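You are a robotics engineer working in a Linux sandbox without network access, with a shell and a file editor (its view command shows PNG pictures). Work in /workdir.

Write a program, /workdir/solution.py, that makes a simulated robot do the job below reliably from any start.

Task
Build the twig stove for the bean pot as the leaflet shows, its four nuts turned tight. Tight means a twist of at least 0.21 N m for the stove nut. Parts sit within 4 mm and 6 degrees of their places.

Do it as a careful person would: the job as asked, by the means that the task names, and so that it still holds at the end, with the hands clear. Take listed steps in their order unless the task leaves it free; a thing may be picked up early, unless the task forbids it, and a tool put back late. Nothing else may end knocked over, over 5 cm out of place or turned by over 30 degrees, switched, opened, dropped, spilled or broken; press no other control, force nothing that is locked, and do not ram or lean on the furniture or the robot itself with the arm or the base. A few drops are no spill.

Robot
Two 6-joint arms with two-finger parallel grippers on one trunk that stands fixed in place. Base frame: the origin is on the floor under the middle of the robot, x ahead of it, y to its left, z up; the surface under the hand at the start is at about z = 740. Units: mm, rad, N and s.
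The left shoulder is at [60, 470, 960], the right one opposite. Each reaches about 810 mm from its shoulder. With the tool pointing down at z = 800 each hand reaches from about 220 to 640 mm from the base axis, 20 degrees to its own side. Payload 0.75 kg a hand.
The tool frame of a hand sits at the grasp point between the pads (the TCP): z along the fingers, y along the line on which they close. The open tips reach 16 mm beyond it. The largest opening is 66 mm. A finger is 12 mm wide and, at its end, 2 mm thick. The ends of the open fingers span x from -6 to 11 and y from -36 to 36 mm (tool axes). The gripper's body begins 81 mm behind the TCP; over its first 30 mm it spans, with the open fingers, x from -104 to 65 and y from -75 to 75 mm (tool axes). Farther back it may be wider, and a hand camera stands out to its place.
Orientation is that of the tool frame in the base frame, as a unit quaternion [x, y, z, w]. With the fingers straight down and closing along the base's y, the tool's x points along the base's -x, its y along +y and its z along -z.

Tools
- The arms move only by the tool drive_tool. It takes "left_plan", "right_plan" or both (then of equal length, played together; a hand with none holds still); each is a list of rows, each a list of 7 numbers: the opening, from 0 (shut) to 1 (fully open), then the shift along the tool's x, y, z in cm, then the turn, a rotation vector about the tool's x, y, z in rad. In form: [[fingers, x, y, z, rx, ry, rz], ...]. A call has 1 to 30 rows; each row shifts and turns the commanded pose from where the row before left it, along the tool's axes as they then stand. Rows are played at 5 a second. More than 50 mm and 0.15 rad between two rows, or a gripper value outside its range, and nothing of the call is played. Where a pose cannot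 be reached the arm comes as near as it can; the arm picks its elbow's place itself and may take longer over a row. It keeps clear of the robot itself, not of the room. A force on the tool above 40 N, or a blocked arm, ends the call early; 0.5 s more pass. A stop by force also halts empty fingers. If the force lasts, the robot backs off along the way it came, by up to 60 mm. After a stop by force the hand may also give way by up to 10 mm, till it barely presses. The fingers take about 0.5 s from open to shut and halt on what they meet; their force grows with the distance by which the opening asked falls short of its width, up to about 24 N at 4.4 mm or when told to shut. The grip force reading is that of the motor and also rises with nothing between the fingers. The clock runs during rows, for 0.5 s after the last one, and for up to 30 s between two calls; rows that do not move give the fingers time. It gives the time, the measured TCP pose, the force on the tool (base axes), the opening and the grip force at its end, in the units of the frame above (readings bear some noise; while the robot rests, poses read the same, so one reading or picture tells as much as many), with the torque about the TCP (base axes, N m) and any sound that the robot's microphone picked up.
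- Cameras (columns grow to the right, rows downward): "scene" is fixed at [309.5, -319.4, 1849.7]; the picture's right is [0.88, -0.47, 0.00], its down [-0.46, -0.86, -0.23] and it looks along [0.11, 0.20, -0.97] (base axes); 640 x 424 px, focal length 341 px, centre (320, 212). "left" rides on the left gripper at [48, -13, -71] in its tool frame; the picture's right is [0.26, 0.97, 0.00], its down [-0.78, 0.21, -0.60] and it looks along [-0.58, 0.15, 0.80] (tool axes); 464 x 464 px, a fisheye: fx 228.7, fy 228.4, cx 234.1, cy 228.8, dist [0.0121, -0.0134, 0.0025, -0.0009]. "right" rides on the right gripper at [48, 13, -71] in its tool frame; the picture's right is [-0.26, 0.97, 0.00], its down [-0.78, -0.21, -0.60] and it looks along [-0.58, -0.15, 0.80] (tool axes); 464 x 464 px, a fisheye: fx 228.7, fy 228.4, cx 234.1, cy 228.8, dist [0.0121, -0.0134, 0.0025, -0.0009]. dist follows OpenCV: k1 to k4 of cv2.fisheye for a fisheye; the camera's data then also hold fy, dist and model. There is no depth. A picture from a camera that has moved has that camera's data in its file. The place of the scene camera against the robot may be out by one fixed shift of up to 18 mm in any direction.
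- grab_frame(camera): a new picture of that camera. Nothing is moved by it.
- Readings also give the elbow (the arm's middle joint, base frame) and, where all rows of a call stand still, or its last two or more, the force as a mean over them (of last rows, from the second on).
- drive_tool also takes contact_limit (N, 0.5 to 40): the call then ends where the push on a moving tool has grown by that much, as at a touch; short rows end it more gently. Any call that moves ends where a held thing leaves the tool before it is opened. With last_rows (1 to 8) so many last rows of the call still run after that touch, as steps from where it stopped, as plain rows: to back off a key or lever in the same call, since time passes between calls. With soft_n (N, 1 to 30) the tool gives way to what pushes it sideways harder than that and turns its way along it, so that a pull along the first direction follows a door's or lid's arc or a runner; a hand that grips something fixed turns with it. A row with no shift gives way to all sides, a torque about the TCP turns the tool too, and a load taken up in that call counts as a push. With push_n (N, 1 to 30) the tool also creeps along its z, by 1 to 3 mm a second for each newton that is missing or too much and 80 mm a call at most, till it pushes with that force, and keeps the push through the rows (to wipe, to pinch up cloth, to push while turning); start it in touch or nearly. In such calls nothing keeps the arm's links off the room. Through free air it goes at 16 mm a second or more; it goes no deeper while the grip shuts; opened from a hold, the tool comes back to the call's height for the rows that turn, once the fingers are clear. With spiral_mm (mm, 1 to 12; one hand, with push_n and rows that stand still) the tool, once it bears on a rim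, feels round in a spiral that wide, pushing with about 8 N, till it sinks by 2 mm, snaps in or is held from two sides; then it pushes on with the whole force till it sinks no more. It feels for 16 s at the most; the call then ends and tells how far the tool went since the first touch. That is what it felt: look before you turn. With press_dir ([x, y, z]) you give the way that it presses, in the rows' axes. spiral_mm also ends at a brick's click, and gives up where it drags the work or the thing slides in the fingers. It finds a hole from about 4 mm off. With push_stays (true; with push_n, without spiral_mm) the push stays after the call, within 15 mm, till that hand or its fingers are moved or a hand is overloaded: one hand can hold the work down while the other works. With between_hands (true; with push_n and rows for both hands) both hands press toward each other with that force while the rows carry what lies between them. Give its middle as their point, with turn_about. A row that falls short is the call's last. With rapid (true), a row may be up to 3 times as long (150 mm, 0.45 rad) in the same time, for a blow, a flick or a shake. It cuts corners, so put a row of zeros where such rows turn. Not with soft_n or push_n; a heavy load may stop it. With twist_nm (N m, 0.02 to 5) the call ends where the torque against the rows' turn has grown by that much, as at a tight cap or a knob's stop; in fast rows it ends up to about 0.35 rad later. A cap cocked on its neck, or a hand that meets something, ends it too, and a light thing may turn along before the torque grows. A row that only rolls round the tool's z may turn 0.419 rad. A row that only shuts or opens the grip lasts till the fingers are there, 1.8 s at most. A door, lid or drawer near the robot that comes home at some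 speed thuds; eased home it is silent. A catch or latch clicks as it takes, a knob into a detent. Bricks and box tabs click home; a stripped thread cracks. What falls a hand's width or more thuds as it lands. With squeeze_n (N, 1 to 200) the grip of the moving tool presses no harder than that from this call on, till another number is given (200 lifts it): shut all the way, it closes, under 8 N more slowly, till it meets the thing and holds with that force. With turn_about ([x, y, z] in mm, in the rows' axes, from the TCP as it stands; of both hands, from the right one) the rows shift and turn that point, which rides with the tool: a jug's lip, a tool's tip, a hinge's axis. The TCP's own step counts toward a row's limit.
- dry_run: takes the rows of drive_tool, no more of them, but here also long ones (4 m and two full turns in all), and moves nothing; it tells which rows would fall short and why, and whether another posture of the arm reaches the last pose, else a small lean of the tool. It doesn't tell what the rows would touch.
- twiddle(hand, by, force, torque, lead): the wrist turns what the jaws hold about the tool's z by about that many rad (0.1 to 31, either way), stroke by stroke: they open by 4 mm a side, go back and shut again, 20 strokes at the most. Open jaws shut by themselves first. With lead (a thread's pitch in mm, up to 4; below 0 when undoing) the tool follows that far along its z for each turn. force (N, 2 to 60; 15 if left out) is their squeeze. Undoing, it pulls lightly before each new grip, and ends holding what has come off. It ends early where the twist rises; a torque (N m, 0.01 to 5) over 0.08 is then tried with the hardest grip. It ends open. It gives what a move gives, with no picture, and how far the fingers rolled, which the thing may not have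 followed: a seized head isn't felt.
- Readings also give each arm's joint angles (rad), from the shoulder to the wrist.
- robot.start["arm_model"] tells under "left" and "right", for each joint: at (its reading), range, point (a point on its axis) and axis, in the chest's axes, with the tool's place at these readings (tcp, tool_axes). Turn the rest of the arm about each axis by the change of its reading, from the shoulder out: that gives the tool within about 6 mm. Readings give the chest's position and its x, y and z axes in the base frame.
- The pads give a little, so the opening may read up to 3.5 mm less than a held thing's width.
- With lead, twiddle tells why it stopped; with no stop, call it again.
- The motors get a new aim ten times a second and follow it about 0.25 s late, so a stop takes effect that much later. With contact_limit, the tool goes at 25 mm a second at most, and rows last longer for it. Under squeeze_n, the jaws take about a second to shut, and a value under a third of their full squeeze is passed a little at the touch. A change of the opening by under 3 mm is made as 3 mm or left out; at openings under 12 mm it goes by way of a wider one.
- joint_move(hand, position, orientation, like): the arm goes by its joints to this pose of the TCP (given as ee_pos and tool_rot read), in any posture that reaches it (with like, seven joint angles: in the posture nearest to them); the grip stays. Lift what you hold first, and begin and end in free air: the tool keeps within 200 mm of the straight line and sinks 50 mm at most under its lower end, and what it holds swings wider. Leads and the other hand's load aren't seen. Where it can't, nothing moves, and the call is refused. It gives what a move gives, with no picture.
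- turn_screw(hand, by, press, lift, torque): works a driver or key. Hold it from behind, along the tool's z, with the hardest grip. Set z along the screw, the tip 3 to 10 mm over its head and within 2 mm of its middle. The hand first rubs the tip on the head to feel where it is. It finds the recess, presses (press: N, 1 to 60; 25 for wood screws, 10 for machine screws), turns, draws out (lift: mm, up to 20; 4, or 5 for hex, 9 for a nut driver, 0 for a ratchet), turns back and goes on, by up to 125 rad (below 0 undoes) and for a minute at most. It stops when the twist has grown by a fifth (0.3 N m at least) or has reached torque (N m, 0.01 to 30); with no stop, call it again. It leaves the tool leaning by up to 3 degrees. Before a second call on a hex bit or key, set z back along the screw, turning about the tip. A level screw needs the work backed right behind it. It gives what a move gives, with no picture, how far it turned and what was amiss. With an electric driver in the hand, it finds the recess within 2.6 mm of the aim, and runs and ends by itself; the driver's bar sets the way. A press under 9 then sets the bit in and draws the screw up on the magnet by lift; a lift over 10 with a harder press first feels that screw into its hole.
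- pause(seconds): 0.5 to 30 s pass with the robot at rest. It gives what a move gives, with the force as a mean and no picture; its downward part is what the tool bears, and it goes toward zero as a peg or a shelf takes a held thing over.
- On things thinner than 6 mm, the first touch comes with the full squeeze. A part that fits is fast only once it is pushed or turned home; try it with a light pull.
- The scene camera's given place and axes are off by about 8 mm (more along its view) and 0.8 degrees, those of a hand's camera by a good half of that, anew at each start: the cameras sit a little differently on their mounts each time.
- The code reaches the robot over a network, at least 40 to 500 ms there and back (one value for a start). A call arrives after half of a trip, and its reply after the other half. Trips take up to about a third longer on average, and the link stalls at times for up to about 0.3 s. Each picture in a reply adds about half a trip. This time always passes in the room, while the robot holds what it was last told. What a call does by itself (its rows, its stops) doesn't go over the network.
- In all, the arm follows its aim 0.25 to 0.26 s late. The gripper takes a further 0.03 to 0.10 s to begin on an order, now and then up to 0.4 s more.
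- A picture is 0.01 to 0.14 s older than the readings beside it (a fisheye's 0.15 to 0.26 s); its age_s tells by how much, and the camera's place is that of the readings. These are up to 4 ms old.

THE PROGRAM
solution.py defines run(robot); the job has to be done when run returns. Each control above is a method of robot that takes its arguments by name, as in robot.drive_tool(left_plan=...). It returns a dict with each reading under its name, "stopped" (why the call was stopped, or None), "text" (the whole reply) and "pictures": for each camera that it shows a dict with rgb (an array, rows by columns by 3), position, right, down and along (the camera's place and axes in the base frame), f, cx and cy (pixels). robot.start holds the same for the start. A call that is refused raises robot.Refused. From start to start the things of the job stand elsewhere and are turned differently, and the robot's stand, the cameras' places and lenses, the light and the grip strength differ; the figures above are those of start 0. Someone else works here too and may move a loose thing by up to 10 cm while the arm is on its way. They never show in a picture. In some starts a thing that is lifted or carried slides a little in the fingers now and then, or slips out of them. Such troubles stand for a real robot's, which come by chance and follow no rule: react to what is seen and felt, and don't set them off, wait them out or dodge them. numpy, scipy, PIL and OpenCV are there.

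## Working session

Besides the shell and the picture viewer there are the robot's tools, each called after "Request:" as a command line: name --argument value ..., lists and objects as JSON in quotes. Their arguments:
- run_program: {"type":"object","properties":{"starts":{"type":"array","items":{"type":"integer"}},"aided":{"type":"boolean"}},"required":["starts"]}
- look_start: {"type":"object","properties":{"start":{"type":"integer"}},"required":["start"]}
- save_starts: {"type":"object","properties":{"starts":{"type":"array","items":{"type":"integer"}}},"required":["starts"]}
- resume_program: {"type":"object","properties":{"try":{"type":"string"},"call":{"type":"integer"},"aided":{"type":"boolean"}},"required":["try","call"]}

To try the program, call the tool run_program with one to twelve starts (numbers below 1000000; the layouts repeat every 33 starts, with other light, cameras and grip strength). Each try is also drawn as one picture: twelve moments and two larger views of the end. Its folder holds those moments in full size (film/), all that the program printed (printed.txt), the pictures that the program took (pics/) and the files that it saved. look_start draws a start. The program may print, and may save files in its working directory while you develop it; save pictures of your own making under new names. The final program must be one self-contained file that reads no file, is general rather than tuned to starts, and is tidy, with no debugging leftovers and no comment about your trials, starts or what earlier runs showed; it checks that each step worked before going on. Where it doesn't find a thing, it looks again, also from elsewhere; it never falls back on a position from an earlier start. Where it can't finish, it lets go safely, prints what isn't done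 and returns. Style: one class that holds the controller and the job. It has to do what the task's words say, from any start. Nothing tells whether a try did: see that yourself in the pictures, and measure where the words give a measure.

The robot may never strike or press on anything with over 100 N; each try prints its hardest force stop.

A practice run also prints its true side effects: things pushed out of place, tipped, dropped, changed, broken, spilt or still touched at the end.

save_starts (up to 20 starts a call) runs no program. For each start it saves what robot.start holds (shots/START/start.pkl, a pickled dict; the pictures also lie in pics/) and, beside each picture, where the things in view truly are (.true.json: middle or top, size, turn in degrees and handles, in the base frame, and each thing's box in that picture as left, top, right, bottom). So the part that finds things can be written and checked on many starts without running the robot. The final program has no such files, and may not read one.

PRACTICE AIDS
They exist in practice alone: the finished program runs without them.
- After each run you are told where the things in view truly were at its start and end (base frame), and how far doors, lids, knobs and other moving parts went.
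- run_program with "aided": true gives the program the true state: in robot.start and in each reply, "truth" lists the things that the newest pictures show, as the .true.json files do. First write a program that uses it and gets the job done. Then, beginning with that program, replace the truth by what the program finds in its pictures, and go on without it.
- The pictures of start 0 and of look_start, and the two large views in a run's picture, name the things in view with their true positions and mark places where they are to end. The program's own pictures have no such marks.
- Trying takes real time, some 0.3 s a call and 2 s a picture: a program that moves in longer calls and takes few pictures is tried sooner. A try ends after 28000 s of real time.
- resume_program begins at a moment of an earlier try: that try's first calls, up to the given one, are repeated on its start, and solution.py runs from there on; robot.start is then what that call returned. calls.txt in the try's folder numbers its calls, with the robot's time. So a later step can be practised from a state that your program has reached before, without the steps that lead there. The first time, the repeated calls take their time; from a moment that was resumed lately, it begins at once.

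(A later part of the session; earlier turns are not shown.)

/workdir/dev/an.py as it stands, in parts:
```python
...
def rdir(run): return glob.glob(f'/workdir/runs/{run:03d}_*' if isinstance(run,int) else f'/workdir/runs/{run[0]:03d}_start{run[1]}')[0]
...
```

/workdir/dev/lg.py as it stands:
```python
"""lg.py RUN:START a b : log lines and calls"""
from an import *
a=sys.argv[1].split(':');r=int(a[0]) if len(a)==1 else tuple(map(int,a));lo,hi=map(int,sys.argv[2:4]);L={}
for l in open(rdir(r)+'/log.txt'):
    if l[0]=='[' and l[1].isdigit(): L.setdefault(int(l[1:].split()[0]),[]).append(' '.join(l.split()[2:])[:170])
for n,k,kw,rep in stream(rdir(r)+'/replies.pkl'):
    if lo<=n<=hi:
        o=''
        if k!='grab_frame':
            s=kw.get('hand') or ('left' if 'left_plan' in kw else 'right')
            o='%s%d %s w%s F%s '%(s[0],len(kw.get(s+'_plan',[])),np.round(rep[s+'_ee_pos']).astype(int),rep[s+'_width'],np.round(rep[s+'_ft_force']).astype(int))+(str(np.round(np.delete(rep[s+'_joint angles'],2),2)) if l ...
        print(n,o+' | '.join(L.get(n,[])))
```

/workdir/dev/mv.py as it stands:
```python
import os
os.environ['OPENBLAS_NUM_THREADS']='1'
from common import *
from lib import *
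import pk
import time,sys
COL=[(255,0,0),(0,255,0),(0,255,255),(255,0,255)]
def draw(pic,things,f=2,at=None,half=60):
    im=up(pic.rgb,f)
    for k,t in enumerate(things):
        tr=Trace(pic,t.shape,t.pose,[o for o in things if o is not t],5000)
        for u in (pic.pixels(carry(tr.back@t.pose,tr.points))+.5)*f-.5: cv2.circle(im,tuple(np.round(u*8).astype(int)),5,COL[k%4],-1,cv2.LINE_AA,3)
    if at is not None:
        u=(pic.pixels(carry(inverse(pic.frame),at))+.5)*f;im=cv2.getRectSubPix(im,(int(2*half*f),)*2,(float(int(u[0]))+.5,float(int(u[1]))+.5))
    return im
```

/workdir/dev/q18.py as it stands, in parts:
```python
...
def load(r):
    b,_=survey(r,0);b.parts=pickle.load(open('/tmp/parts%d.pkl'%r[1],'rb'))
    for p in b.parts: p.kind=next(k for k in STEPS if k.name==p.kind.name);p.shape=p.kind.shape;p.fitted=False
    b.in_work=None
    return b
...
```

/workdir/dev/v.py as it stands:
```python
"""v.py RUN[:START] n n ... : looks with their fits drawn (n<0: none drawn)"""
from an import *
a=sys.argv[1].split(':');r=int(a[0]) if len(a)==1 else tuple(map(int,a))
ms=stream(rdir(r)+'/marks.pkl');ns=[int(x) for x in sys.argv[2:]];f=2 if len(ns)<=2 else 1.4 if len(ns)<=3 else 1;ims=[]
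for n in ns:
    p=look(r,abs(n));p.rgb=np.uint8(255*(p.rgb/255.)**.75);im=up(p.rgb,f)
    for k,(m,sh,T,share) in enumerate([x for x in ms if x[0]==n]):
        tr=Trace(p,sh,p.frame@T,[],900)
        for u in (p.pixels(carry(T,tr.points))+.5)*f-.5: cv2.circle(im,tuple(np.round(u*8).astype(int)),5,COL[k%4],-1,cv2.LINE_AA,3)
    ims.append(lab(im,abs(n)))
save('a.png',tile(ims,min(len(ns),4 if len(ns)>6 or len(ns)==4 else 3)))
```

View /workdir/view/a.png

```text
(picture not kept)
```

```bash
cd /workdir/dev; cat src/d_vision.py | sed -n 1,215p
```

```text
# ---------------------------------------------------------------------------------- pictures

class Picture:
    """A camera's picture and its edges; `frame` is the pose of the camera."""

    DIRECTIONS = 8
    CONTRAST = 0.025
    PINHOLE = (1 / 3, 2 / 15, 17 / 315, 62 / 2835)

    def __init__(self, data):
        rgb = np.asarray(data["rgb"], np.float32)
        self.rgb = np.asarray(data["rgb"], np.uint8) #DEV
        axes = np.array([data["right"], data["down"], data["along"]]).T
        self.frame = pose(data["position"], Rotation.from_matrix(axes).as_matrix())
        self.focal = np.array([data["f"], data.get("fy", data["f"])], np.float32)
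        self.centre = np.array([data["cx"], data["cy"]], np.float32)
        self.bend = np.float32([*data.get("dist", self.PINHOLE)[::-1], 1])
        rows, columns = np.indices(rgb.shape[:2])
        self.clear = np.hypot(columns - self.centre[0], rows - self.centre[1]) < 1.065 * self.focal[0]
        self.clear[[0, 1, -2, -1]] = self.clear[:, [0, 1, -2, -1]] = False
        self.shade = cv2.GaussianBlur(np.log(rgb + 60), (0, 0), 0.6)
        self.arm = self.joints = None

    @property
    def eye(self):
        return self.frame[:3, 3]

    def cover(self, corners):
        """Masks what a convex piece with these corners hides."""
        depth = unit(corners.mean(0))
        flat = corners / (corners @ depth)[:, None]
        rim = flat[cv2.convexHull(np.float32(np.cross(flat, depth)[:, :2]), returnPoints=False)[:, 0]]
        rim = np.linspace(rim, np.roll(rim, -1, 0), 6, endpoint=False, axis=1).reshape(-1, 3)
        border = [np.round(self.pixels(rim)).astype(np.int32)]
        hidden = cv2.fillPoly(np.zeros(self.clear.shape, np.uint8), border, 1)
        self.clear &= cv2.polylines(hidden, border, True, 1, 5) == 0

    def pixels(self, points):
        """Where points of the camera's frame show."""
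        aside = np.sqrt(points[..., 0] ** 2 + points[..., 1] ** 2 + 1e-12)
        angle = np.arctan2(aside, points[..., 2])
        scale = angle * np.polyval(self.bend, np.minimum(angle, 1.4) ** 2) / aside
        return points[..., :2] * scale[..., None] * self.focal + self.centre

    def cells(self, pixels):
        rows, columns = self.clear.shape
        return (np.clip(pixels[..., 1] + 0.5, 0, rows - 1).astype(int),
                np.clip(pixels[..., 0] + 0.5, 0, columns - 1).astype(int))

    def shows(self, points, things=()):
        """Which points of the base frame are in view."""
        shown = self.clear[self.cells(self.pixels(carry(inverse(self.frame), points)))]
        shown[shown] = ~screened(points[shown], self.eye, things)
        return shown

    def _worth(self, strength):
        return strength ** 2 / (strength ** 2 + self.CONTRAST ** 2)

    @cached_property
    def edge_nearness(self):
        """For each direction, a map that is high on edges that face that way and fades off them."""
        across = cv2.Sobel(self.shade, -1, 1, 0, scale=1 / 8)
        down = cv2.Sobel(self.shade, -1, 0, 1, scale=1 / 8)
        mean = np.full((1, 3), 1 / 3)
        xx, yy, xy = (cv2.transform(a * b, mean) for a, b in ((across, across), (down, down), (across, down)))
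        strength, facing = np.sqrt(xx + yy), np.arctan2(2 * xy, xx - yy) / 2
        rows, columns = np.indices(strength.shape, np.float32)
        dx, dy = np.cos(facing), np.sin(facing)
        beside = np.maximum(cv2.remap(strength, columns + dx, rows + dy, cv2.INTER_LINEAR),
                            cv2.remap(strength, columns - dx, rows - dy, cv2.INTER_LINEAR))
        crest = (strength >= beside) & self.clear
        worth, facing = self._worth(strength[crest]), facing[crest]
        kernels = [cv2.getStructuringElement(kind, (3, 3)) for kind in (cv2.MORPH_CROSS, cv2.MORPH_RECT)]
        maps = np.zeros((self.DIRECTIONS, *strength.shape), np.float32)
        for index, layer in enumerate(maps):
            layer[crest] = worth * np.cos(facing - index * np.pi / self.DIRECTIONS) ** 8
            for kernel in kernels * 3:
                np.maximum(layer, 0.72 * cv2.dilate(layer, kernel), out=layer)
        maps[:, ~self.clear] = 0.2
        return maps

    def enclosure(self, known):
        """A map that is high inside small closed outlines, other than those of the known things."""
        explained = np.zeros(self.edge_nearness.shape, np.uint8)
        for thing in known:
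            trace = Trace(self, thing.shape, thing.pose, [other for other in known if other is not thing], 3000)
            explained[(trace.facing, *self.cells(self.pixels(carry(trace.back @ thing.pose, trace.points))))] = 1
        explained |= np.roll(explained, 1, 0) | np.roll(explained, -1, 0)
        narrow, long = [], []
        for index, layer in enumerate(self.edge_nearness):
            layer = np.maximum(layer - 0.3, 0) / 0.7 * (cv2.dilate(explained[index], np.ones((7, 7))) == 0)
            way, sides = rotation(Z * index * np.pi / self.DIRECTIONS)[:2, 0], []
            for reach in (15, -15, 26, -26):
                ends = np.round(26 + np.outer([2 * np.sign(reach), reach], way)).astype(int).tolist()
                sides.append(cv2.dilate(layer, cv2.line(np.zeros((53, 53), np.uint8), *ends, 1)).clip(0))
            narrow.append(np.sqrt(sides[0] * sides[1]))
            long.append((sides[2] + sides[3]) / 2)
        return np.sqrt(cv2.GaussianBlur(np.max(narrow * np.roll(long, self.DIRECTIONS // 2, 0), 0), (0, 0), 1.5))

    def edges_across(self, pixels, normals, reach):
        """Offsets and worth of the edges that cross each normal within so many pixels."""
        offsets = np.arange(-reach - 1, reach + 1.1, 0.5)
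        line = pixels[:, None] + offsets[:, None] * normals[:, None]
        aside = (normals[:, ::-1] * [1.2, -1.2])[:, None]
        left, middle, right = (cv2.remap(self.shade, (line + side * aside).astype(np.float32), None, cv2.INTER_CUBIC)
                               for side in (-1, 0, 1))
        profile = (left + middle + right) / 3
        strength = norm(profile[:, 2:] - profile[:, :-2]) / 3 ** 0.5
        skew = norm(right - left)[:, 2:-2] / 3 ** 0.5 / 2.4
        before, peak, after = strength[:, :-2], strength[:, 1:-1], strength[:, 2:]
        crest = (peak > before) & (peak >= after) & (skew < 0.7 * peak) & self.clear[self.cells(line[:, 2:-2])]
        worth = self._worth(peak) * crest * (peak / (strength.max(1, keepdims=True) + 1e-9)) ** 0.3
        places = offsets[2:-2] + crest * 0.25 * (after - before) / np.maximum(2 * peak - before - after, 1e-9)
        best = np.argsort(-worth, axis=1)[:, :3]
        return np.take_along_axis(places, best, 1), np.take_along_axis(worth, best, 1)


class Trace:
    """Evenly spread points of as much of a shape's outline as a picture can show."""

    def __init__(self, picture, shape, frame, others, most):
        self.picture, self.back = picture, inverse(picture.frame)
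        eye, seen = carry(inverse(frame), picture.eye), self.back @ frame
        points, runs = shape.outline(eye)
        pixels = picture.pixels(carry(seen, points))
        strokes = picture.pixels(carry(seen, points + runs)) - pixels
        lengths = norm(strokes) * picture.clear[picture.cells(pixels)]
        spacing = max(2.0, lengths.sum() / most)
        chosen = np.diff(np.floor(np.cumsum(np.minimum(lengths, spacing)) / spacing), prepend=0) > 0
        chosen[chosen] = ~shape.hides(points[chosen], eye)
        chosen[chosen] = ~screened(carry(frame, points[chosen]), picture.eye, others)
        self.points, self.runs = points[chosen], runs[chosen]
        self.length = np.maximum(lengths[chosen], spacing).sum()
        facing = np.arctan2(-strokes[chosen, 0], strokes[chosen, 1]) / np.pi
        self.facing = np.round(facing * picture.DIRECTIONS).astype(int) % picture.DIRECTIONS

    def __len__(self):
        return len(self.points)

    def nearness(self, frames):
        """For each of some poses near the trace's own, how near its points lie to edges, summed up."""
        pixels = self.picture.pixels(carry_all(np.float32(self.back @ frames), np.float32(self.points)))
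        return self.picture.edge_nearness[(self.facing, *self.picture.cells(pixels))].sum(1)

    def project(self, frame):
        """Pixels and normals of the points, and how the pixels move with the pose."""
        frame = self.back @ frame
        seen = carry(frame, self.points)
        pixels = self.picture.pixels(seen)
        slope = np.stack([self.picture.pixels(seen + 0.01 * axis) - pixels for axis in frame[:3, :3].T], -1) * 100
        along = unit(np.einsum("nij,nj->ni", slope, self.runs))
        return pixels, along[:, ::-1] * [1, -1], np.concatenate([slope, np.cross(self.points[:, None], slope)], 2)

    def edges(self, frame, reach):
        """How the points move across the outline with the pose, and the edges that lie that way.

        At a short reach, an edge counts only for the line of the outline that it is nearest to.
        """
        pixels, normals, motion = self.project(frame)
        motion = np.einsum("ni,nij->nj", normals, motion)
        places, worth = self.picture.edges_across(pixels, normals, reach)
        if reach <= 3:
            pixels, normals = np.float32(pixels), np.float32(normals)
            tangents = normals[:, ::-1] * np.float32([1, -1])
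            across, along = (ways @ pixels.T - (ways * pixels).sum(1, keepdims=True) for ways in (normals, tangents))
            across *= (np.abs(along) < 0.6 * self.length / len(self)) & (np.abs(normals @ normals.T) > 0.9)
            worth *= places < 0.6 * np.where(across > 0.8, across, np.inf).min(1, keepdims=True)
            worth *= places > 0.6 * np.where(across < -0.8, across, -np.inf).max(1, keepdims=True)
        return motion, places, worth


class Match:
    """A shape's pose as fitted to pictures.

    `share` is how much of its visible outline lies on their edges, `length` that outline's length
    in pixels, `information` what the pictures alone tell of the pose, and `surprise` how far the
    pose is from the one expected, in squared deviations.
    """

    def __init__(self, frame, share=0.0, length=0.0, information=np.zeros((6, 6)), surprise=0.0):
        self.pose, self.share, self.length = frame, share, length
        self.information, self.surprise = information, surprise

    @property
    def merit(self):
        return self.share - 0.002 * self.surprise


class Fit:
    """Fits a shape to the edges of some pictures, near a guess of its pose with a given covariance."""

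    def __init__(self, pictures, shape, guess, spread, others=()):
        self.pictures, self.shape, self.others = pictures, shape, others
        self.guess, self.spread, self.firmness = guess, spread, np.linalg.inv(spread)

    def _traces(self, frame, most):
        most = max(100, most / max(1, len(self.pictures)))
        traces = (Trace(picture, self.shape, frame, self.others, most) for picture in self.pictures)
        return [trace for trace in traces if len(trace) >= 10]

    def _search(self, traces, count):
        """Promising poses, by annealed random search."""
        random, total = np.random.default_rng(0), sum(map(len, traces))
        root = np.linalg.cholesky(self.spread)
        scaled = np.vstack([trace.project(self.guess)[2] for trace in traces]).reshape(-1, 6) @ root
        sizes, ways = np.linalg.eigh(scaled.T @ scaled / total)
        sizes, root = np.sqrt(np.maximum(sizes, 1e-9)), root @ ways

        def frames(draws):
            changes = draws @ root.T
            return self.guess @ poses(changes[:, :3], Rotation.from_rotvec(changes[:, 3:]).as_matrix())

        def scores(draws):
            tried = frames(draws)
            return sum(trace.nearness(tried) for trace in traces) / total - 0.002 * (draws ** 2).sum(1)
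```

```bash
cd /workdir/dev; cat an.py; sed -n 215,278p src/d_vision.py; cat > tr.py <<'E'
"""tr.py RUN:START name n n ... : truth of things at looks"""
from an import *
a=sys.argv[1].split(':');r=tuple(map(int,a))
for n in sys.argv[3:]:
    d=pickle.load(open(rdir(r)+'/looks/%04d.pkl'%int(n),'rb'))
    for t in d['truth']:
        if any(k in t['name'] for k in sys.argv[2].split(',')): print(n,{k:v for k,v in t.items() if k not in('box','handles')})
E
python tr.py 49:37 wall,base 236 287 316 327
```

```text
"""offline analysis of Dev runs"""
from mv import *
def rdir(run): return glob.glob(f'/workdir/runs/{run:03d}_*' if isinstance(run,int) else f'/workdir/runs/{run[0]:03d}_start{run[1]}')[0]
def lookn(run): return [int(f[-8:-4]) for f in sorted(glob.glob(rdir(run)+'/looks/*.pkl'))]
def look(run,n,arms=None):
    d=pickle.load(open(rdir(run)+'/looks/%04d.pkl'%n,'rb'));p=Picture(d['data']);a=Arm(d['side']);a.errors=d['errors'];a.mount=d['mount'];a.joints=d['joints'];a.width=d['width']
    if arms: b=arms[d['side']=='right'];a.errors=b.errors;a.mount=b.mount
    p.arm=a;p.joints=d['joints'];p.frame=a.tool@a.mount;p.n=n;p.truth=d['truth']
    for piece in Hand(d['width']).pieces(): p.cover(carry(inverse(a.mount),piece))
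    return p
def stream(path):
    f=open(path,'rb');o=[]
    try:
        while 1: o.append(pickle.load(f))
    except Exception: return o
def ck(run,n=None):
    fs=sorted(glob.glob(rdir(run)+'/ck_*.pkl'),key=lambda f:int(f.split('_')[-1][:-4]))
    return pickle.load(open(fs[-1] if n is None else fs[0] if n==0 else rdir(run)+'/ck_%d.pkl'%n,'rb'))
def lab(im,t):
    im=np.ascontiguousarray(im).copy();cv2.putText(im,str(t),(4,18),0,.6,(255,255,0),2);return im
def surveys():
    o={}
    for d in sorted(glob.glob('/workdir/runs/*/ck_*.pkl')):
        r,s=d.split('/')[-2].split('_start')
        if 19<=int(r)<=23: o[int(s)]=(int(r),int(s))
    return [o[k] for k in sorted(o)]
def filepic(f):
    d=json.load(open(f[:-4]+'.json'));d['rgb']=cv2.imread(f)[...,::-1];return Picture(d)
def survey(r,pics=True):
    c=ck(r);b=StoveBuilder.__new__(StoveBuilder);b.step=None;b.setbacks=0;b.__dict__.update(c);b.note=b.say=lambda *a:None
    for t,s in zip(b.fixtures,(TABLE_TOP,STAND,BOARD,BASE,LEAFLET,WALL_AND_SILL)): t.shape=s
    aside=min(b.board.pose[1,3],-18)
    if len(b.fixtures)<6: b.fixtures.append(Thing(WALL_AND_SILL,pose(Y*aside)))
    for a in b.arms: a.__dict__.update({**Arm(a.side).__dict__,**{k:v for k,v in a.__dict__.items() if k!='home'}})
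    b.right.elbow_room=20-aside
    return b,[look(r,n,b.arms) for n in lookn(r)] if pics else None
def truths(r):
    seen={}
    for n,k,kw,rep in stream(rdir(r)+'/replies.pkl'):
        for t in rep.get('truth') or []:
            if not any(u['name']==t['name'] and norm(np.subtract(u['centre'],t['centre']))<6 for u in seen.values()): seen[len(seen)]=t
    return list(seen.values())
def state(run,n=None):
    b=StoveBuilder.__new__(StoveBuilder);b.__dict__.update(ck(run,n));b.note=b.say=lambda *a:None;b.mark=lambda *a:None
    return b
            return sum(trace.nearness(tried) for trace in traces) / total - 0.002 * (draws ** 2).sum(1)

        draws = random.normal(size=(int(np.clip(12 * np.prod(1 + sizes / 2), 200, 2500)), 6))
        draws[0] = 0
        values = scores(draws)
        for keep, tries, stride in ((24, 16, 3.0), (14, 20, 2.0), (8, 24, 1.2), (count, 30, 0.7)):
            leaders = []
            for index in np.argsort(-values)[:200]:
                if len(leaders) < keep and (norm((draws[leaders] - draws[index]) * sizes) > 2.5).all():
                    leaders.append(index)
            steps = random.normal(size=(len(leaders), tries, 6)) * np.minimum(0.6 * stride / sizes, 0.6)
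            steps[:, 0] = 0
            trials = draws[leaders, None] + steps
            values = scores(trials.reshape(-1, 6)).reshape(-1, tries)
            draws, values = trials[np.arange(len(leaders)), values.argmax(1)], values.max(1)
        return list(frames(draws[values > 0.8 * values.max() - 0.01]))

    def _settle(self, traces, frame, widths):
        """Draws the outline onto the nearest edges, heeding ever nearer ones."""
        edges = [trace.edges(frame, round(2 * widths[0] + 1)) for trace in traces]
        motion, places, worth = (np.vstack(column) for column in zip(*edges))
        before, change = to_change(inverse(self.guess) @ frame), np.zeros(6)
        trust = min(1.0, 150 / len(places)) / 0.6 ** 2
        for width in widths:
            misses = places - (motion @ change)[:, None]
            likely = worth * np.exp(-0.5 * (misses / width) ** 2)
            weights = likely / (likely.sum(1, keepdims=True) + 0.15) * trust
            information = motion.T @ (weights.sum(1)[:, None] * motion)
            pull = motion.T @ (weights * misses).sum(1) - self.firmness @ (before + change)
            change = change + np.linalg.solve(information + self.firmness, pull)
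        share = (worth * np.exp(-0.5 * ((places - (motion @ change)[:, None]) / 0.9) ** 2)).max(1).mean()
        length, total = sum(trace.length for trace in traces), before + change
        return Match(frame @ from_change(change), share, length, information, total @ self.firmness @ total)

    def best(self, rivals=4):
        """The best match, after so many rival poses have been followed up."""
        few, traces = self._traces(self.guess, 220), self._traces(self.guess, 450)
        if not few or not traces:
            return Match(self.guess)
        starts = self._search(few, rivals) + [self.guess]
        best = max((self._settle(traces, start, (2, 2, 1.5, 1.5, 1, 1, 1)) for start in starts), key=merit)
        traces = self._traces(best.pose, 900)
        if not traces:
            return Match(self.guess)
        for widths in ((1.5, 1.5, 1.2, 1, 1), (1, 0.8, 0.7, 0.7), (0.7, 0.7, 0.7)):
            best = self._settle(traces, best.pose, widths)
        return best


def merit(match):
    return match.merit


def scan(pictures, shape, stances, places, others=(), most=60):
    """Tries each stance of the shape at all of some neighbouring places; gives scores and poses, best first."""
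    found = []
    for stance in stances:
        frames = poses(places + stance[:3, 3], stance[:3, :3])
        traces = [Trace(picture, shape, pose(places.mean(0)) @ stance, others, most) for picture in pictures]
        scores = sum(trace.nearness(frames) for trace in traces) / (sum(map(len, traces)) + 10)
        found.append((scores.max(), frames[scores.argmax()]))
    return sorted(found, key=lambda pair: -pair[0])


236 {'name': 'stove base', 'centre': [419.0, -108.0, 821.0], 'size': [176.0, 223.0, 139.0], 'yaw': -90.0, 'tilt': 0, 'foot_top_z': [752.0, 891.0]}
236 {'name': 'stove wall', 'centre': [457.0, -501.0, 801.0], 'size': [134.0, 3.0, 99.0], 'yaw': 0.0, 'tilt': 3, 'foot_top_z': [752.0, 851.0]}
236 {'name': 'stove wall', 'centre': [457.0, -461.0, 801.0], 'size': [134.0, 3.0, 99.0], 'yaw': 0.0, 'tilt': 3, 'foot_top_z': [752.0, 851.0]}
236 {'name': 'stove wall', 'centre': [443.0, -183.0, 821.0], 'size': [134.0, 3.0, 99.0], 'yaw': -180.0, 'tilt': 1, 'foot_top_z': [772.0, 871.0]}
287 {'name': 'stove base', 'centre': [419.0, -108.0, 821.0], 'size': [176.0, 223.0, 139.0], 'yaw': -90.0, 'tilt': 0, 'foot_top_z': [752.0, 891.0]}
287 {'name': 'stove wall', 'centre': [456.0, -501.0, 801.0], 'size': [134.0, 3.0, 99.0], 'yaw': 0.0, 'tilt': 2, 'foot_top_z': [752.0, 851.0]}
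287 {'name': 'stove wall', 'centre': [367.0, -108.0, 821.0], 'size': [134.0, 3.0, 99.0], 'yaw': -90.0, 'tilt': 1, 'foot_top_z': [772.0, 871.0]}
287 {'name': 'stove wall', 'centre': [443.0, -183.0, 821.0], 'size': [134.0, 3.0, 99.0], 'yaw': 180.0, 'tilt': 1, 'foot_top_z': [772.0, 871.0]}
316 {'name': 'stove base', 'centre': [418.0, -108.0, 821.0], 'size': [176.0, 223.0, 139.0], 'yaw': -90.0, 'tilt': 0, 'foot_top_z': [752.0, 891.0]}
316 {'name': 'stove wall', 'centre': [456.0, -501.0, 801.0], 'size': [134.0, 3.0, 99.0], 'yaw': 0.0, 'tilt': 2, 'foot_top_z': [752.0, 851.0]}
316 {'name': 'stove wall', 'centre': [441.0, -33.0, 821.0], 'size': [134.0, 3.0, 99.0], 'yaw': -180.0, 'tilt': 1, 'foot_top_z': [772.0, 871.0]}
316 {'name': 'stove wall', 'centre': [443.0, -183.0, 821.0], 'size': [134.0, 3.0, 99.0], 'yaw': -180.0, 'tilt': 1, 'foot_top_z': [772.0, 871.0]}
327 {'name': 'stove base', 'centre': [418.0, -108.0, 821.0], 'size': [176.0, 223.0, 139.0], 'yaw': -90.0, 'tilt': 0, 'foot_top_z': [752.0, 891.0]}
327 {'name': 'stove wall', 'centre': [456.0, -501.0, 801.0], 'size': [134.0, 3.0, 99.0], 'yaw': 0.0, 'tilt': 2, 'foot_top_z': [752.0, 851.0]}
327 {'name': 'stove wall', 'centre': [441.0, -33.0, 821.0], 'size': [134.0, 3.0, 99.0], 'yaw': -180.0, 'tilt': 1, 'foot_top_z': [772.0, 871.0]}
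327 {'name': 'stove wall', 'centre': [443.0, -183.0, 821.0], 'size': [134.0, 3.0, 99.0], 'yaw': -180.0, 'tilt': 1, 'foot_top_z': [772.0, 871.0]}
```

```bash
cd /workdir/dev; python tr.py 49:42 wall,base,brick 281 363 444 | cut -c1-150; python lg.py 49:42 282 436 | grep -v "settle\|lower" | sed 's/wide [^|]*| //g' | cut -c1-210
```

```text
281 {'name': 'stove base', 'centre': [438.0, -115.0, 821.0], 'size': [176.0, 223.0, 139.0], 'yaw': -93.0, 'tilt': 0, 'foot_top_z': [752.0, 891.0]}
281 {'name': 'fire brick', 'centre': [459.0, -175.0, 815.0], 'size': [86.0, 18.0, 86.0], 'yaw': 177.0, 'tilt': 0, 'foot_top_z': [772.0, 858.0]}
281 {'name': 'fire brick', 'centre': [520.0, -119.0, 815.0], 'size': [86.0, 18.0, 86.0], 'yaw': 87.0, 'tilt': 0, 'foot_top_z': [772.0, 858.0]}
281 {'name': 'fire brick', 'centre': [466.0, -57.0, 815.0], 'size': [86.0, 18.0, 86.0], 'yaw': 177.0, 'tilt': 0, 'foot_top_z': [772.0, 858.0]}
281 {'name': 'stove wall', 'centre': [458.0, -191.0, 821.0], 'size': [134.0, 3.0, 99.0], 'yaw': 177.0, 'tilt': 1, 'foot_top_z': [772.0, 871.0]}
281 {'name': 'stove wall', 'centre': [557.0, -461.0, 801.0], 'size': [134.0, 3.0, 99.0], 'yaw': 0.0, 'tilt': 3, 'foot_top_z': [752.0, 851.0]}
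281 {'name': 'stove wall', 'centre': [557.0, -421.0, 801.0], 'size': [134.0, 3.0, 99.0], 'yaw': 0.0, 'tilt': 3, 'foot_top_z': [752.0, 851.0]}
363 {'name': 'stove base', 'centre': [438.0, -115.0, 821.0], 'size': [176.0, 223.0, 139.0], 'yaw': -93.0, 'tilt': 0, 'foot_top_z': [752.0, 891.0]}
363 {'name': 'fire brick', 'centre': [459.0, -175.0, 815.0], 'size': [86.0, 18.0, 86.0], 'yaw': 177.0, 'tilt': 0, 'foot_top_z': [772.0, 858.0]}
363 {'name': 'fire brick', 'centre': [520.0, -119.0, 815.0], 'size': [86.0, 18.0, 86.0], 'yaw': 87.0, 'tilt': 0, 'foot_top_z': [772.0, 858.0]}
363 {'name': 'fire brick', 'centre': [466.0, -57.0, 815.0], 'size': [86.0, 18.0, 86.0], 'yaw': 177.0, 'tilt': 0, 'foot_top_z': [772.0, 858.0]}
363 {'name': 'stove wall', 'centre': [458.0, -191.0, 821.0], 'size': [134.0, 3.0, 99.0], 'yaw': 177.0, 'tilt': 1, 'foot_top_z': [772.0, 871.0]}
363 {'name': 'stove wall', 'centre': [467.0, -41.0, 821.0], 'size': [134.0, 3.0, 99.0], 'yaw': -3.0, 'tilt': 1, 'foot_top_z': [772.0, 871.0]}
363 {'name': 'stove wall', 'centre': [557.0, -420.0, 801.0], 'size': [134.0, 3.0, 99.0], 'yaw': 0.0, 'tilt': 4, 'foot_top_z': [752.0, 851.0]}
444 {'name': 'stove base', 'centre': [438.0, -115.0, 821.0], 'size': [176.0, 223.0, 139.0], 'yaw': -93.0, 'tilt': 0, 'foot_top_z': [752.0, 891.0]}
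444 {'name': 'fire brick', 'centre': [460.0, -175.0, 815.0], 'size': [86.0, 18.0, 86.0], 'yaw': 177.0, 'tilt': 0, 'foot_top_z': [772.0, 858.0]}
444 {'name': 'fire brick', 'centre': [520.0, -119.0, 815.0], 'size': [86.0, 18.0, 86.0], 'yaw': 87.0, 'tilt': 0, 'foot_top_z': [772.0, 858.0]}
444 {'name': 'fire brick', 'centre': [466.0, -57.0, 815.0], 'size': [86.0, 18.0, 86.0], 'yaw': 177.0, 'tilt': 0, 'foot_top_z': [772.0, 858.0]}
444 {'name': 'stove wall', 'centre': [458.0, -191.0, 821.0], 'size': [134.0, 3.0, 99.0], 'yaw': 177.0, 'tilt': 1, 'foot_top_z': [772.0, 871.0]}
444 {'name': 'stove wall', 'centre': [467.0, -42.0, 821.0], 'size': [134.0, 3.0, 99.0], 'yaw': -3.0, 'tilt': 0, 'foot_top_z': [772.0, 871.0]}
444 {'name': 'stove wall', 'centre': [330.0, -455.0, 912.0], 'size': [134.0, 3.0, 99.0], 'yaw': 0.0, 'tilt': 19, 'foot_top_z': [843.0, 981.0]}
282 r30 [ 553 -456  879] w18.5 F[1 0 2] 
283 r1 [ 552 -455  878] w18.5 F[0 0 3] 
284 again stove wall 0.63 773.06 21.81 [ -0.5 -11.1 2.2 -6.5 -0. -0.1]
288 r1 [ 556 -452  851] w3.1 F[3 1 5] gripped 3.1 3
289 r12 [ 554 -452  891] w2.5 F[ 2  1 -8] 
290 hold 2.5 0.78 647 1.17 [ 0.6 0.2 -1. -0.2 -3.2 0.1] | put 2.61
291 r27 [465 -39 979] w2.5 F[1 1 1] CHECKPOINT hover | joints [ 0.93 0.8 0.64 -0.34 1.52 1.04]
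292 hold 2.5 0.83 653 0.38 [ 0.8 0.2 -1.2 -0.1 -2.7 0.2] | drift 0.63 1365.0 5.39 [-1.7 1. 0.1 0.9 0.5 -0. ]
297 hold 2.5 0.83 650 0.35 [ 0.8 0.2 -1.1 0. -2.6 0.2] | drift 0.6 1230.35 1.0 [-0.8 -1.3 -1.3 0.1 0.3 0.2]
302 r29 [467 -42 970] w2.5 F[11 15 -1] rubbed [ 0.33 -0.73 -4.31] [10.7 14.6 -0.6]
303 hold 2.5 0.82 655 2.3 [ 0.5 0.3 -1.4 -0.3 -5. 0.3] | drift 0.52 1328.57 3.77 [ 0.5 0.4 -1.1 0.7 -0.4 0.1] | in 0 101.39 2.48 [0.75 1.66 0.2 ]
306 hold 2.5 0.79 663 1.27 [ 0.4 0.4 -1.9 -0.2 -6.5 -0.2] | drift 0.57 1425.65 4.52 [-1.7 0.1 -0. 0.7 0.5 0.4]
314 hold 2.5 0.78 642 1.16 [ 0.3 0.4 -2. -0.2 -5.8 -0.3] | drift 0.61 1512.26 3.92 [-1.1 0.7 -0.2 0.8 0.5 -0.1] | in 1 91.46 1.13 [ 0.22 -1.17 -0.02]
315 r20 [467 -42 877] w2.5 F[-5 -3 -1] 
317 hold 2.5 0.81 632 0.7 [ 0.6 0.3 -1.7 -0. -5.5 -0.1] | drift 0.67 974.53 4.4 [ 1.6 0.9 1.5 -0.6 -0.9 -0. ] | down 1 5.63 5.22 [-0.44 -2.09 0.3 ]
319 hold 2.5 0.73 645 1.58 [ 1.2 -0. -0.2 -0.1 -2.2 0.5] | drift 0.63 1418.38 5.2 [-1.4 0.8 -0. 0.8 0.5 0.1]
326 r29 [468 -38 970] w2.5 F[11 17  2] rubbed [-0.48 -3.7 -4.21] [11.3 16.7 2.2]
327 hold 2.5 0.82 657 6.2 [ 0.5 0.3 -1.8 0.1 -6.6 -0.2] | drift 0.6 1067.82 14.47 [ 1.9 -0.8 -2.6 0.8 -1.2 0.4] | in 2 103.93 6.96 [ 0.67 2.7 -0.18]
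332 hold 2.5 0.75 668 0.81 [ 0.3 0.3 -1.5 -0.4 -7.2 -0.2] | drift 0.62 1609.24 4.27 [-1.3 0.9 -0.5 0.9 0.4 0. ]
339 hold 2.5 0.78 659 0.92 [ 0.3 0.3 -1.7 -0.1 -7.1 -0.3] | drift 0.58 1530.09 4.25 [ 0.8 1. -0.4 0.7 -0.7 -0.3] | in 3 93.59 2.1 [ 0.43 -1.78 -0.37]
340 r20 [467 -42 879] w2.5 F[0 1 1] 
343 hold 2.5 0.81 629 1.24 [ 0.7 0.3 -1.9 0.1 -5.9 -0.1] | drift 0.71 833.79 6.03 [ 2.5 0.8 1.5 0.6 -1.2 0.1] | down 3 3.85 5.12 [ 0.63 -2.15 0.7 ]
348 hold 2.5 0.8 662 0.96 [ 0.5 0.4 -1.9 -0. -6. -0.2] | drift 0.58 1450.47 4.1 [-1.9 0.3 -0.7 0.7 0.5 0.3]
355 hold 2.5 0.74 663 1.34 [ 0.6 0.4 -2.3 -0.1 -6.4 -0.3] | drift 0.61 1541.11 0.66 [-1.2 -1.5 -0.8 -0.1 0.3 0.1] | in 4 91.0 1.58 [ 0.04 -0.37 0.28]
356 r20 [467 -42 878] w2.5 F[0 2 0] 
360 hold 2.5 0.81 639 1.23 [ 0.8 0.4 -2.1 0.3 -6.6 -0.1] | drift 0.72 858.74 7.23 [ 2.5 1.2 -0.1 0.9 -1.3 0.1] | down 4 3.52 3.79 [ 1.46 -1.38 0.19] | * inserted stove wall 4 3.52 3.79
361 r1 [469 -43 871] w13.7 F[-2 -2  2] 
362 r9 [471 -42 913] w13.7 F[ 0  1 -4] 
363 drift 0.68 1326.68 10.96 [ 2. 1.2 -2.7 1.1 -1.3 0. ] | * seated stove wall 0.58 56.3 [-4.4 -3.9 3.3 -3.1 -0.7 -0.1] | SETBACK the stove wall is not where it was put
364 r3 [471 -40 913] w13.7 F[ -9 -11  -2] 
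365 r9 [470 -41 944] w13.7 F[-6 -8 -3] 
366 r0 [470 -40 946] w13.7 F[ -7 -10  -3] 
367 r13 [ 427  -90 1010] w65.2 F[8 9 1] 
368 drift 0.73 1321.2 0.49 [-0.6 0.8 -1.6 0.2 -0. -0.1]
369 r15 [ 476 -182  998] w65.2 F[8 4 2] 
370 drift 0.76 1540.6 0.21 [-0.3 1. -0.5 0.1 -0.1 0.1] | * base 0.55 4281.7 [-0.3 0.9 0.4 0.4 0.1 0.3]
371 r10 [408 -63 992] w65.2 F[ 9 11  2] 
372 drift 0.86 733.39 1.4 [-0.9 -1.5 -2.6 0.1 0.2 -0.1]
373 r20 [ 481 -113  981] w65.2 F[-2 -1  2] 
374 drift 0.84 1042.63 0.14 [ 0.8 0.9 0.1 0. -0. -0. ] | * found stove wall 0.67 703.88 [-5.6 1.8 -4.5 -0.6 -0.6 -0.3] | * move stove wall 2.85 right 1
375 r25 [ 556 -417  876] w19.3 F[1 0 3] 
376 again stove wall 0.83 817.58 28.71 [ 4.7 -9.5 6.7 -6.6 -0.7 0.2]
379 r1 [ 561 -412  856] w3.1 F[0 1 4] gripped 3.1 3
380 r12 [ 560 -411  893] w2.5 F[ 1  1 -9] 
381 hold 2.5 0.66 665 8.44 [ 6.6 0.2 1.3 -0.1 -2.3 0.1] | put 1.84
382 r26 [469 -41 985] w2.5 F[-2 -3 -3] CHECKPOINT hover | joints [ 0.92 0.78 0.66 -0.34 1.5 1.03]
383 hold 2.5 0.7 654 1.96 [ 7. 0. 2.3 -0.4 -0.7 0.7] | drift 0.62 1040.93 2.53 [-1.7 -0.1 0.1 0.5 0.3 -0.1]
387 hold 2.5 0.84 647 1.02 [ 6.7 0.2 1.1 0.3 -1.8 0.1] | drift 0.63 1058.82 4.55 [ 1.4 0.1 -1.7 0.5 -0.6 -0.9]
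392 r29 [475 -41 977] w2.5 F[ 7  8 -1] rubbed [-1.44 -2.01 -6.22] [ 6.7 8.4 -1. ]
393 hold 2.5 0.7 658 3.95 [ 6.5 0.3 2.1 -1.3 -3.3 0.1] | drift 0.65 882.69 5.22 [ 1.7 0. -2. 0.8 -0.5 -0.7] | in 0 102.57 6.36 [-0.97 1.39 -0.81]
398 hold 2.5 0.83 649 0.75 [ 6.8 0.2 1.4 0.3 -0.9 0.1] | drift 0.59 1114.46 2.16 [-1.3 -0.3 -0.3 0.5 0.2 -0.1]
404 r29 [472 -41 977] w2.5 F[10 14  2] rubbed [-0.82 -2.27 -5.26] [ 9.9 13.6 2. ]
405 hold 2.5 0.64 667 4.38 [ 6.5 0.2 2.1 -1.2 -2.6 0.6] | drift 0.66 837.97 5.56 [ 2. 0. -1.7 0.6 -0.9 -0.6] | in 1 100.62 4.89 [-1.19 0.46 -0.82]
407 hold 2.5 0.83 668 0.57 [ 6.9 0.1 1.7 0.3 -0.4 0.1] | drift 0.6 1135.15 4.66 [ 1.7 0. -2.1 0.3 -0.8 -0.7]
412 r29 [474 -41 976] w2.5 F[ 7 10 -2] rubbed [-1.02 -1.62 -5.31] [ 6.9 10.5 -1.9]
413 hold 2.5 0.69 646 7.19 [ 7.6 0.1 1.6 -0.7 2.2 1.3] | drift 0.72 899.87 5.3 [ 2. -0.1 -2. 0.5 -0.8 -0.7] | in 2 103.4 5.89 [-1.25 -2.75 -0.04]
418 hold 2.5 0.71 652 2.14 [ 6.7 0.3 1. -0.8 -0.8 -0.1] | drift 0.67 826.9 6.37 [ 1.8 -0.1 -1.8 0.8 -0.7 -0.6]
424 r29 [472 -44 973] w2.5 F[11 14  1] rubbed [ 0.6 0.36 -3.71] [10.6 13.9 0.9]
425 hold 2.5 0.7 639 3.47 [ 6.7 0.2 1.5 0.9 -3.6 0.1] | drift 0.67 1117.52 6.36 [ 1.6 -0.2 -2.6 0.2 -1. -0.6] | in 3 101.28 5.96 [1.39 2.34 0.82]
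429 hold 2.5 0.69 664 4.44 [ 6.5 0.1 2.9 -1.4 -5.4 0.5] | drift 0.64 1021.63 3.67 [ 1.3 -0.2 -1.6 0.3 -0.7 -0.7]
435 r29 [473 -41 977] w2.5 F[11 16  3] rubbed [-0.39 -2.02 -6.09] [10.8 15.5 3.2]
436 hold 2.5 0.67 645 2.22 [ 6.6 0.4 0.6 0.4 -4.8 -0.1] | drift 0.62 1290.66 1.76 [ 0.8 0.1 -1.1 0.3 -0.4 -0.6] | in 4 103.01 1.83 [ 1.82 -0.8 0. ] | SETBACK the stove wall does not go into its place
```

```bash
cd /workdir/dev; python v.py 49:42 306 327
```

```text
(no output)
```

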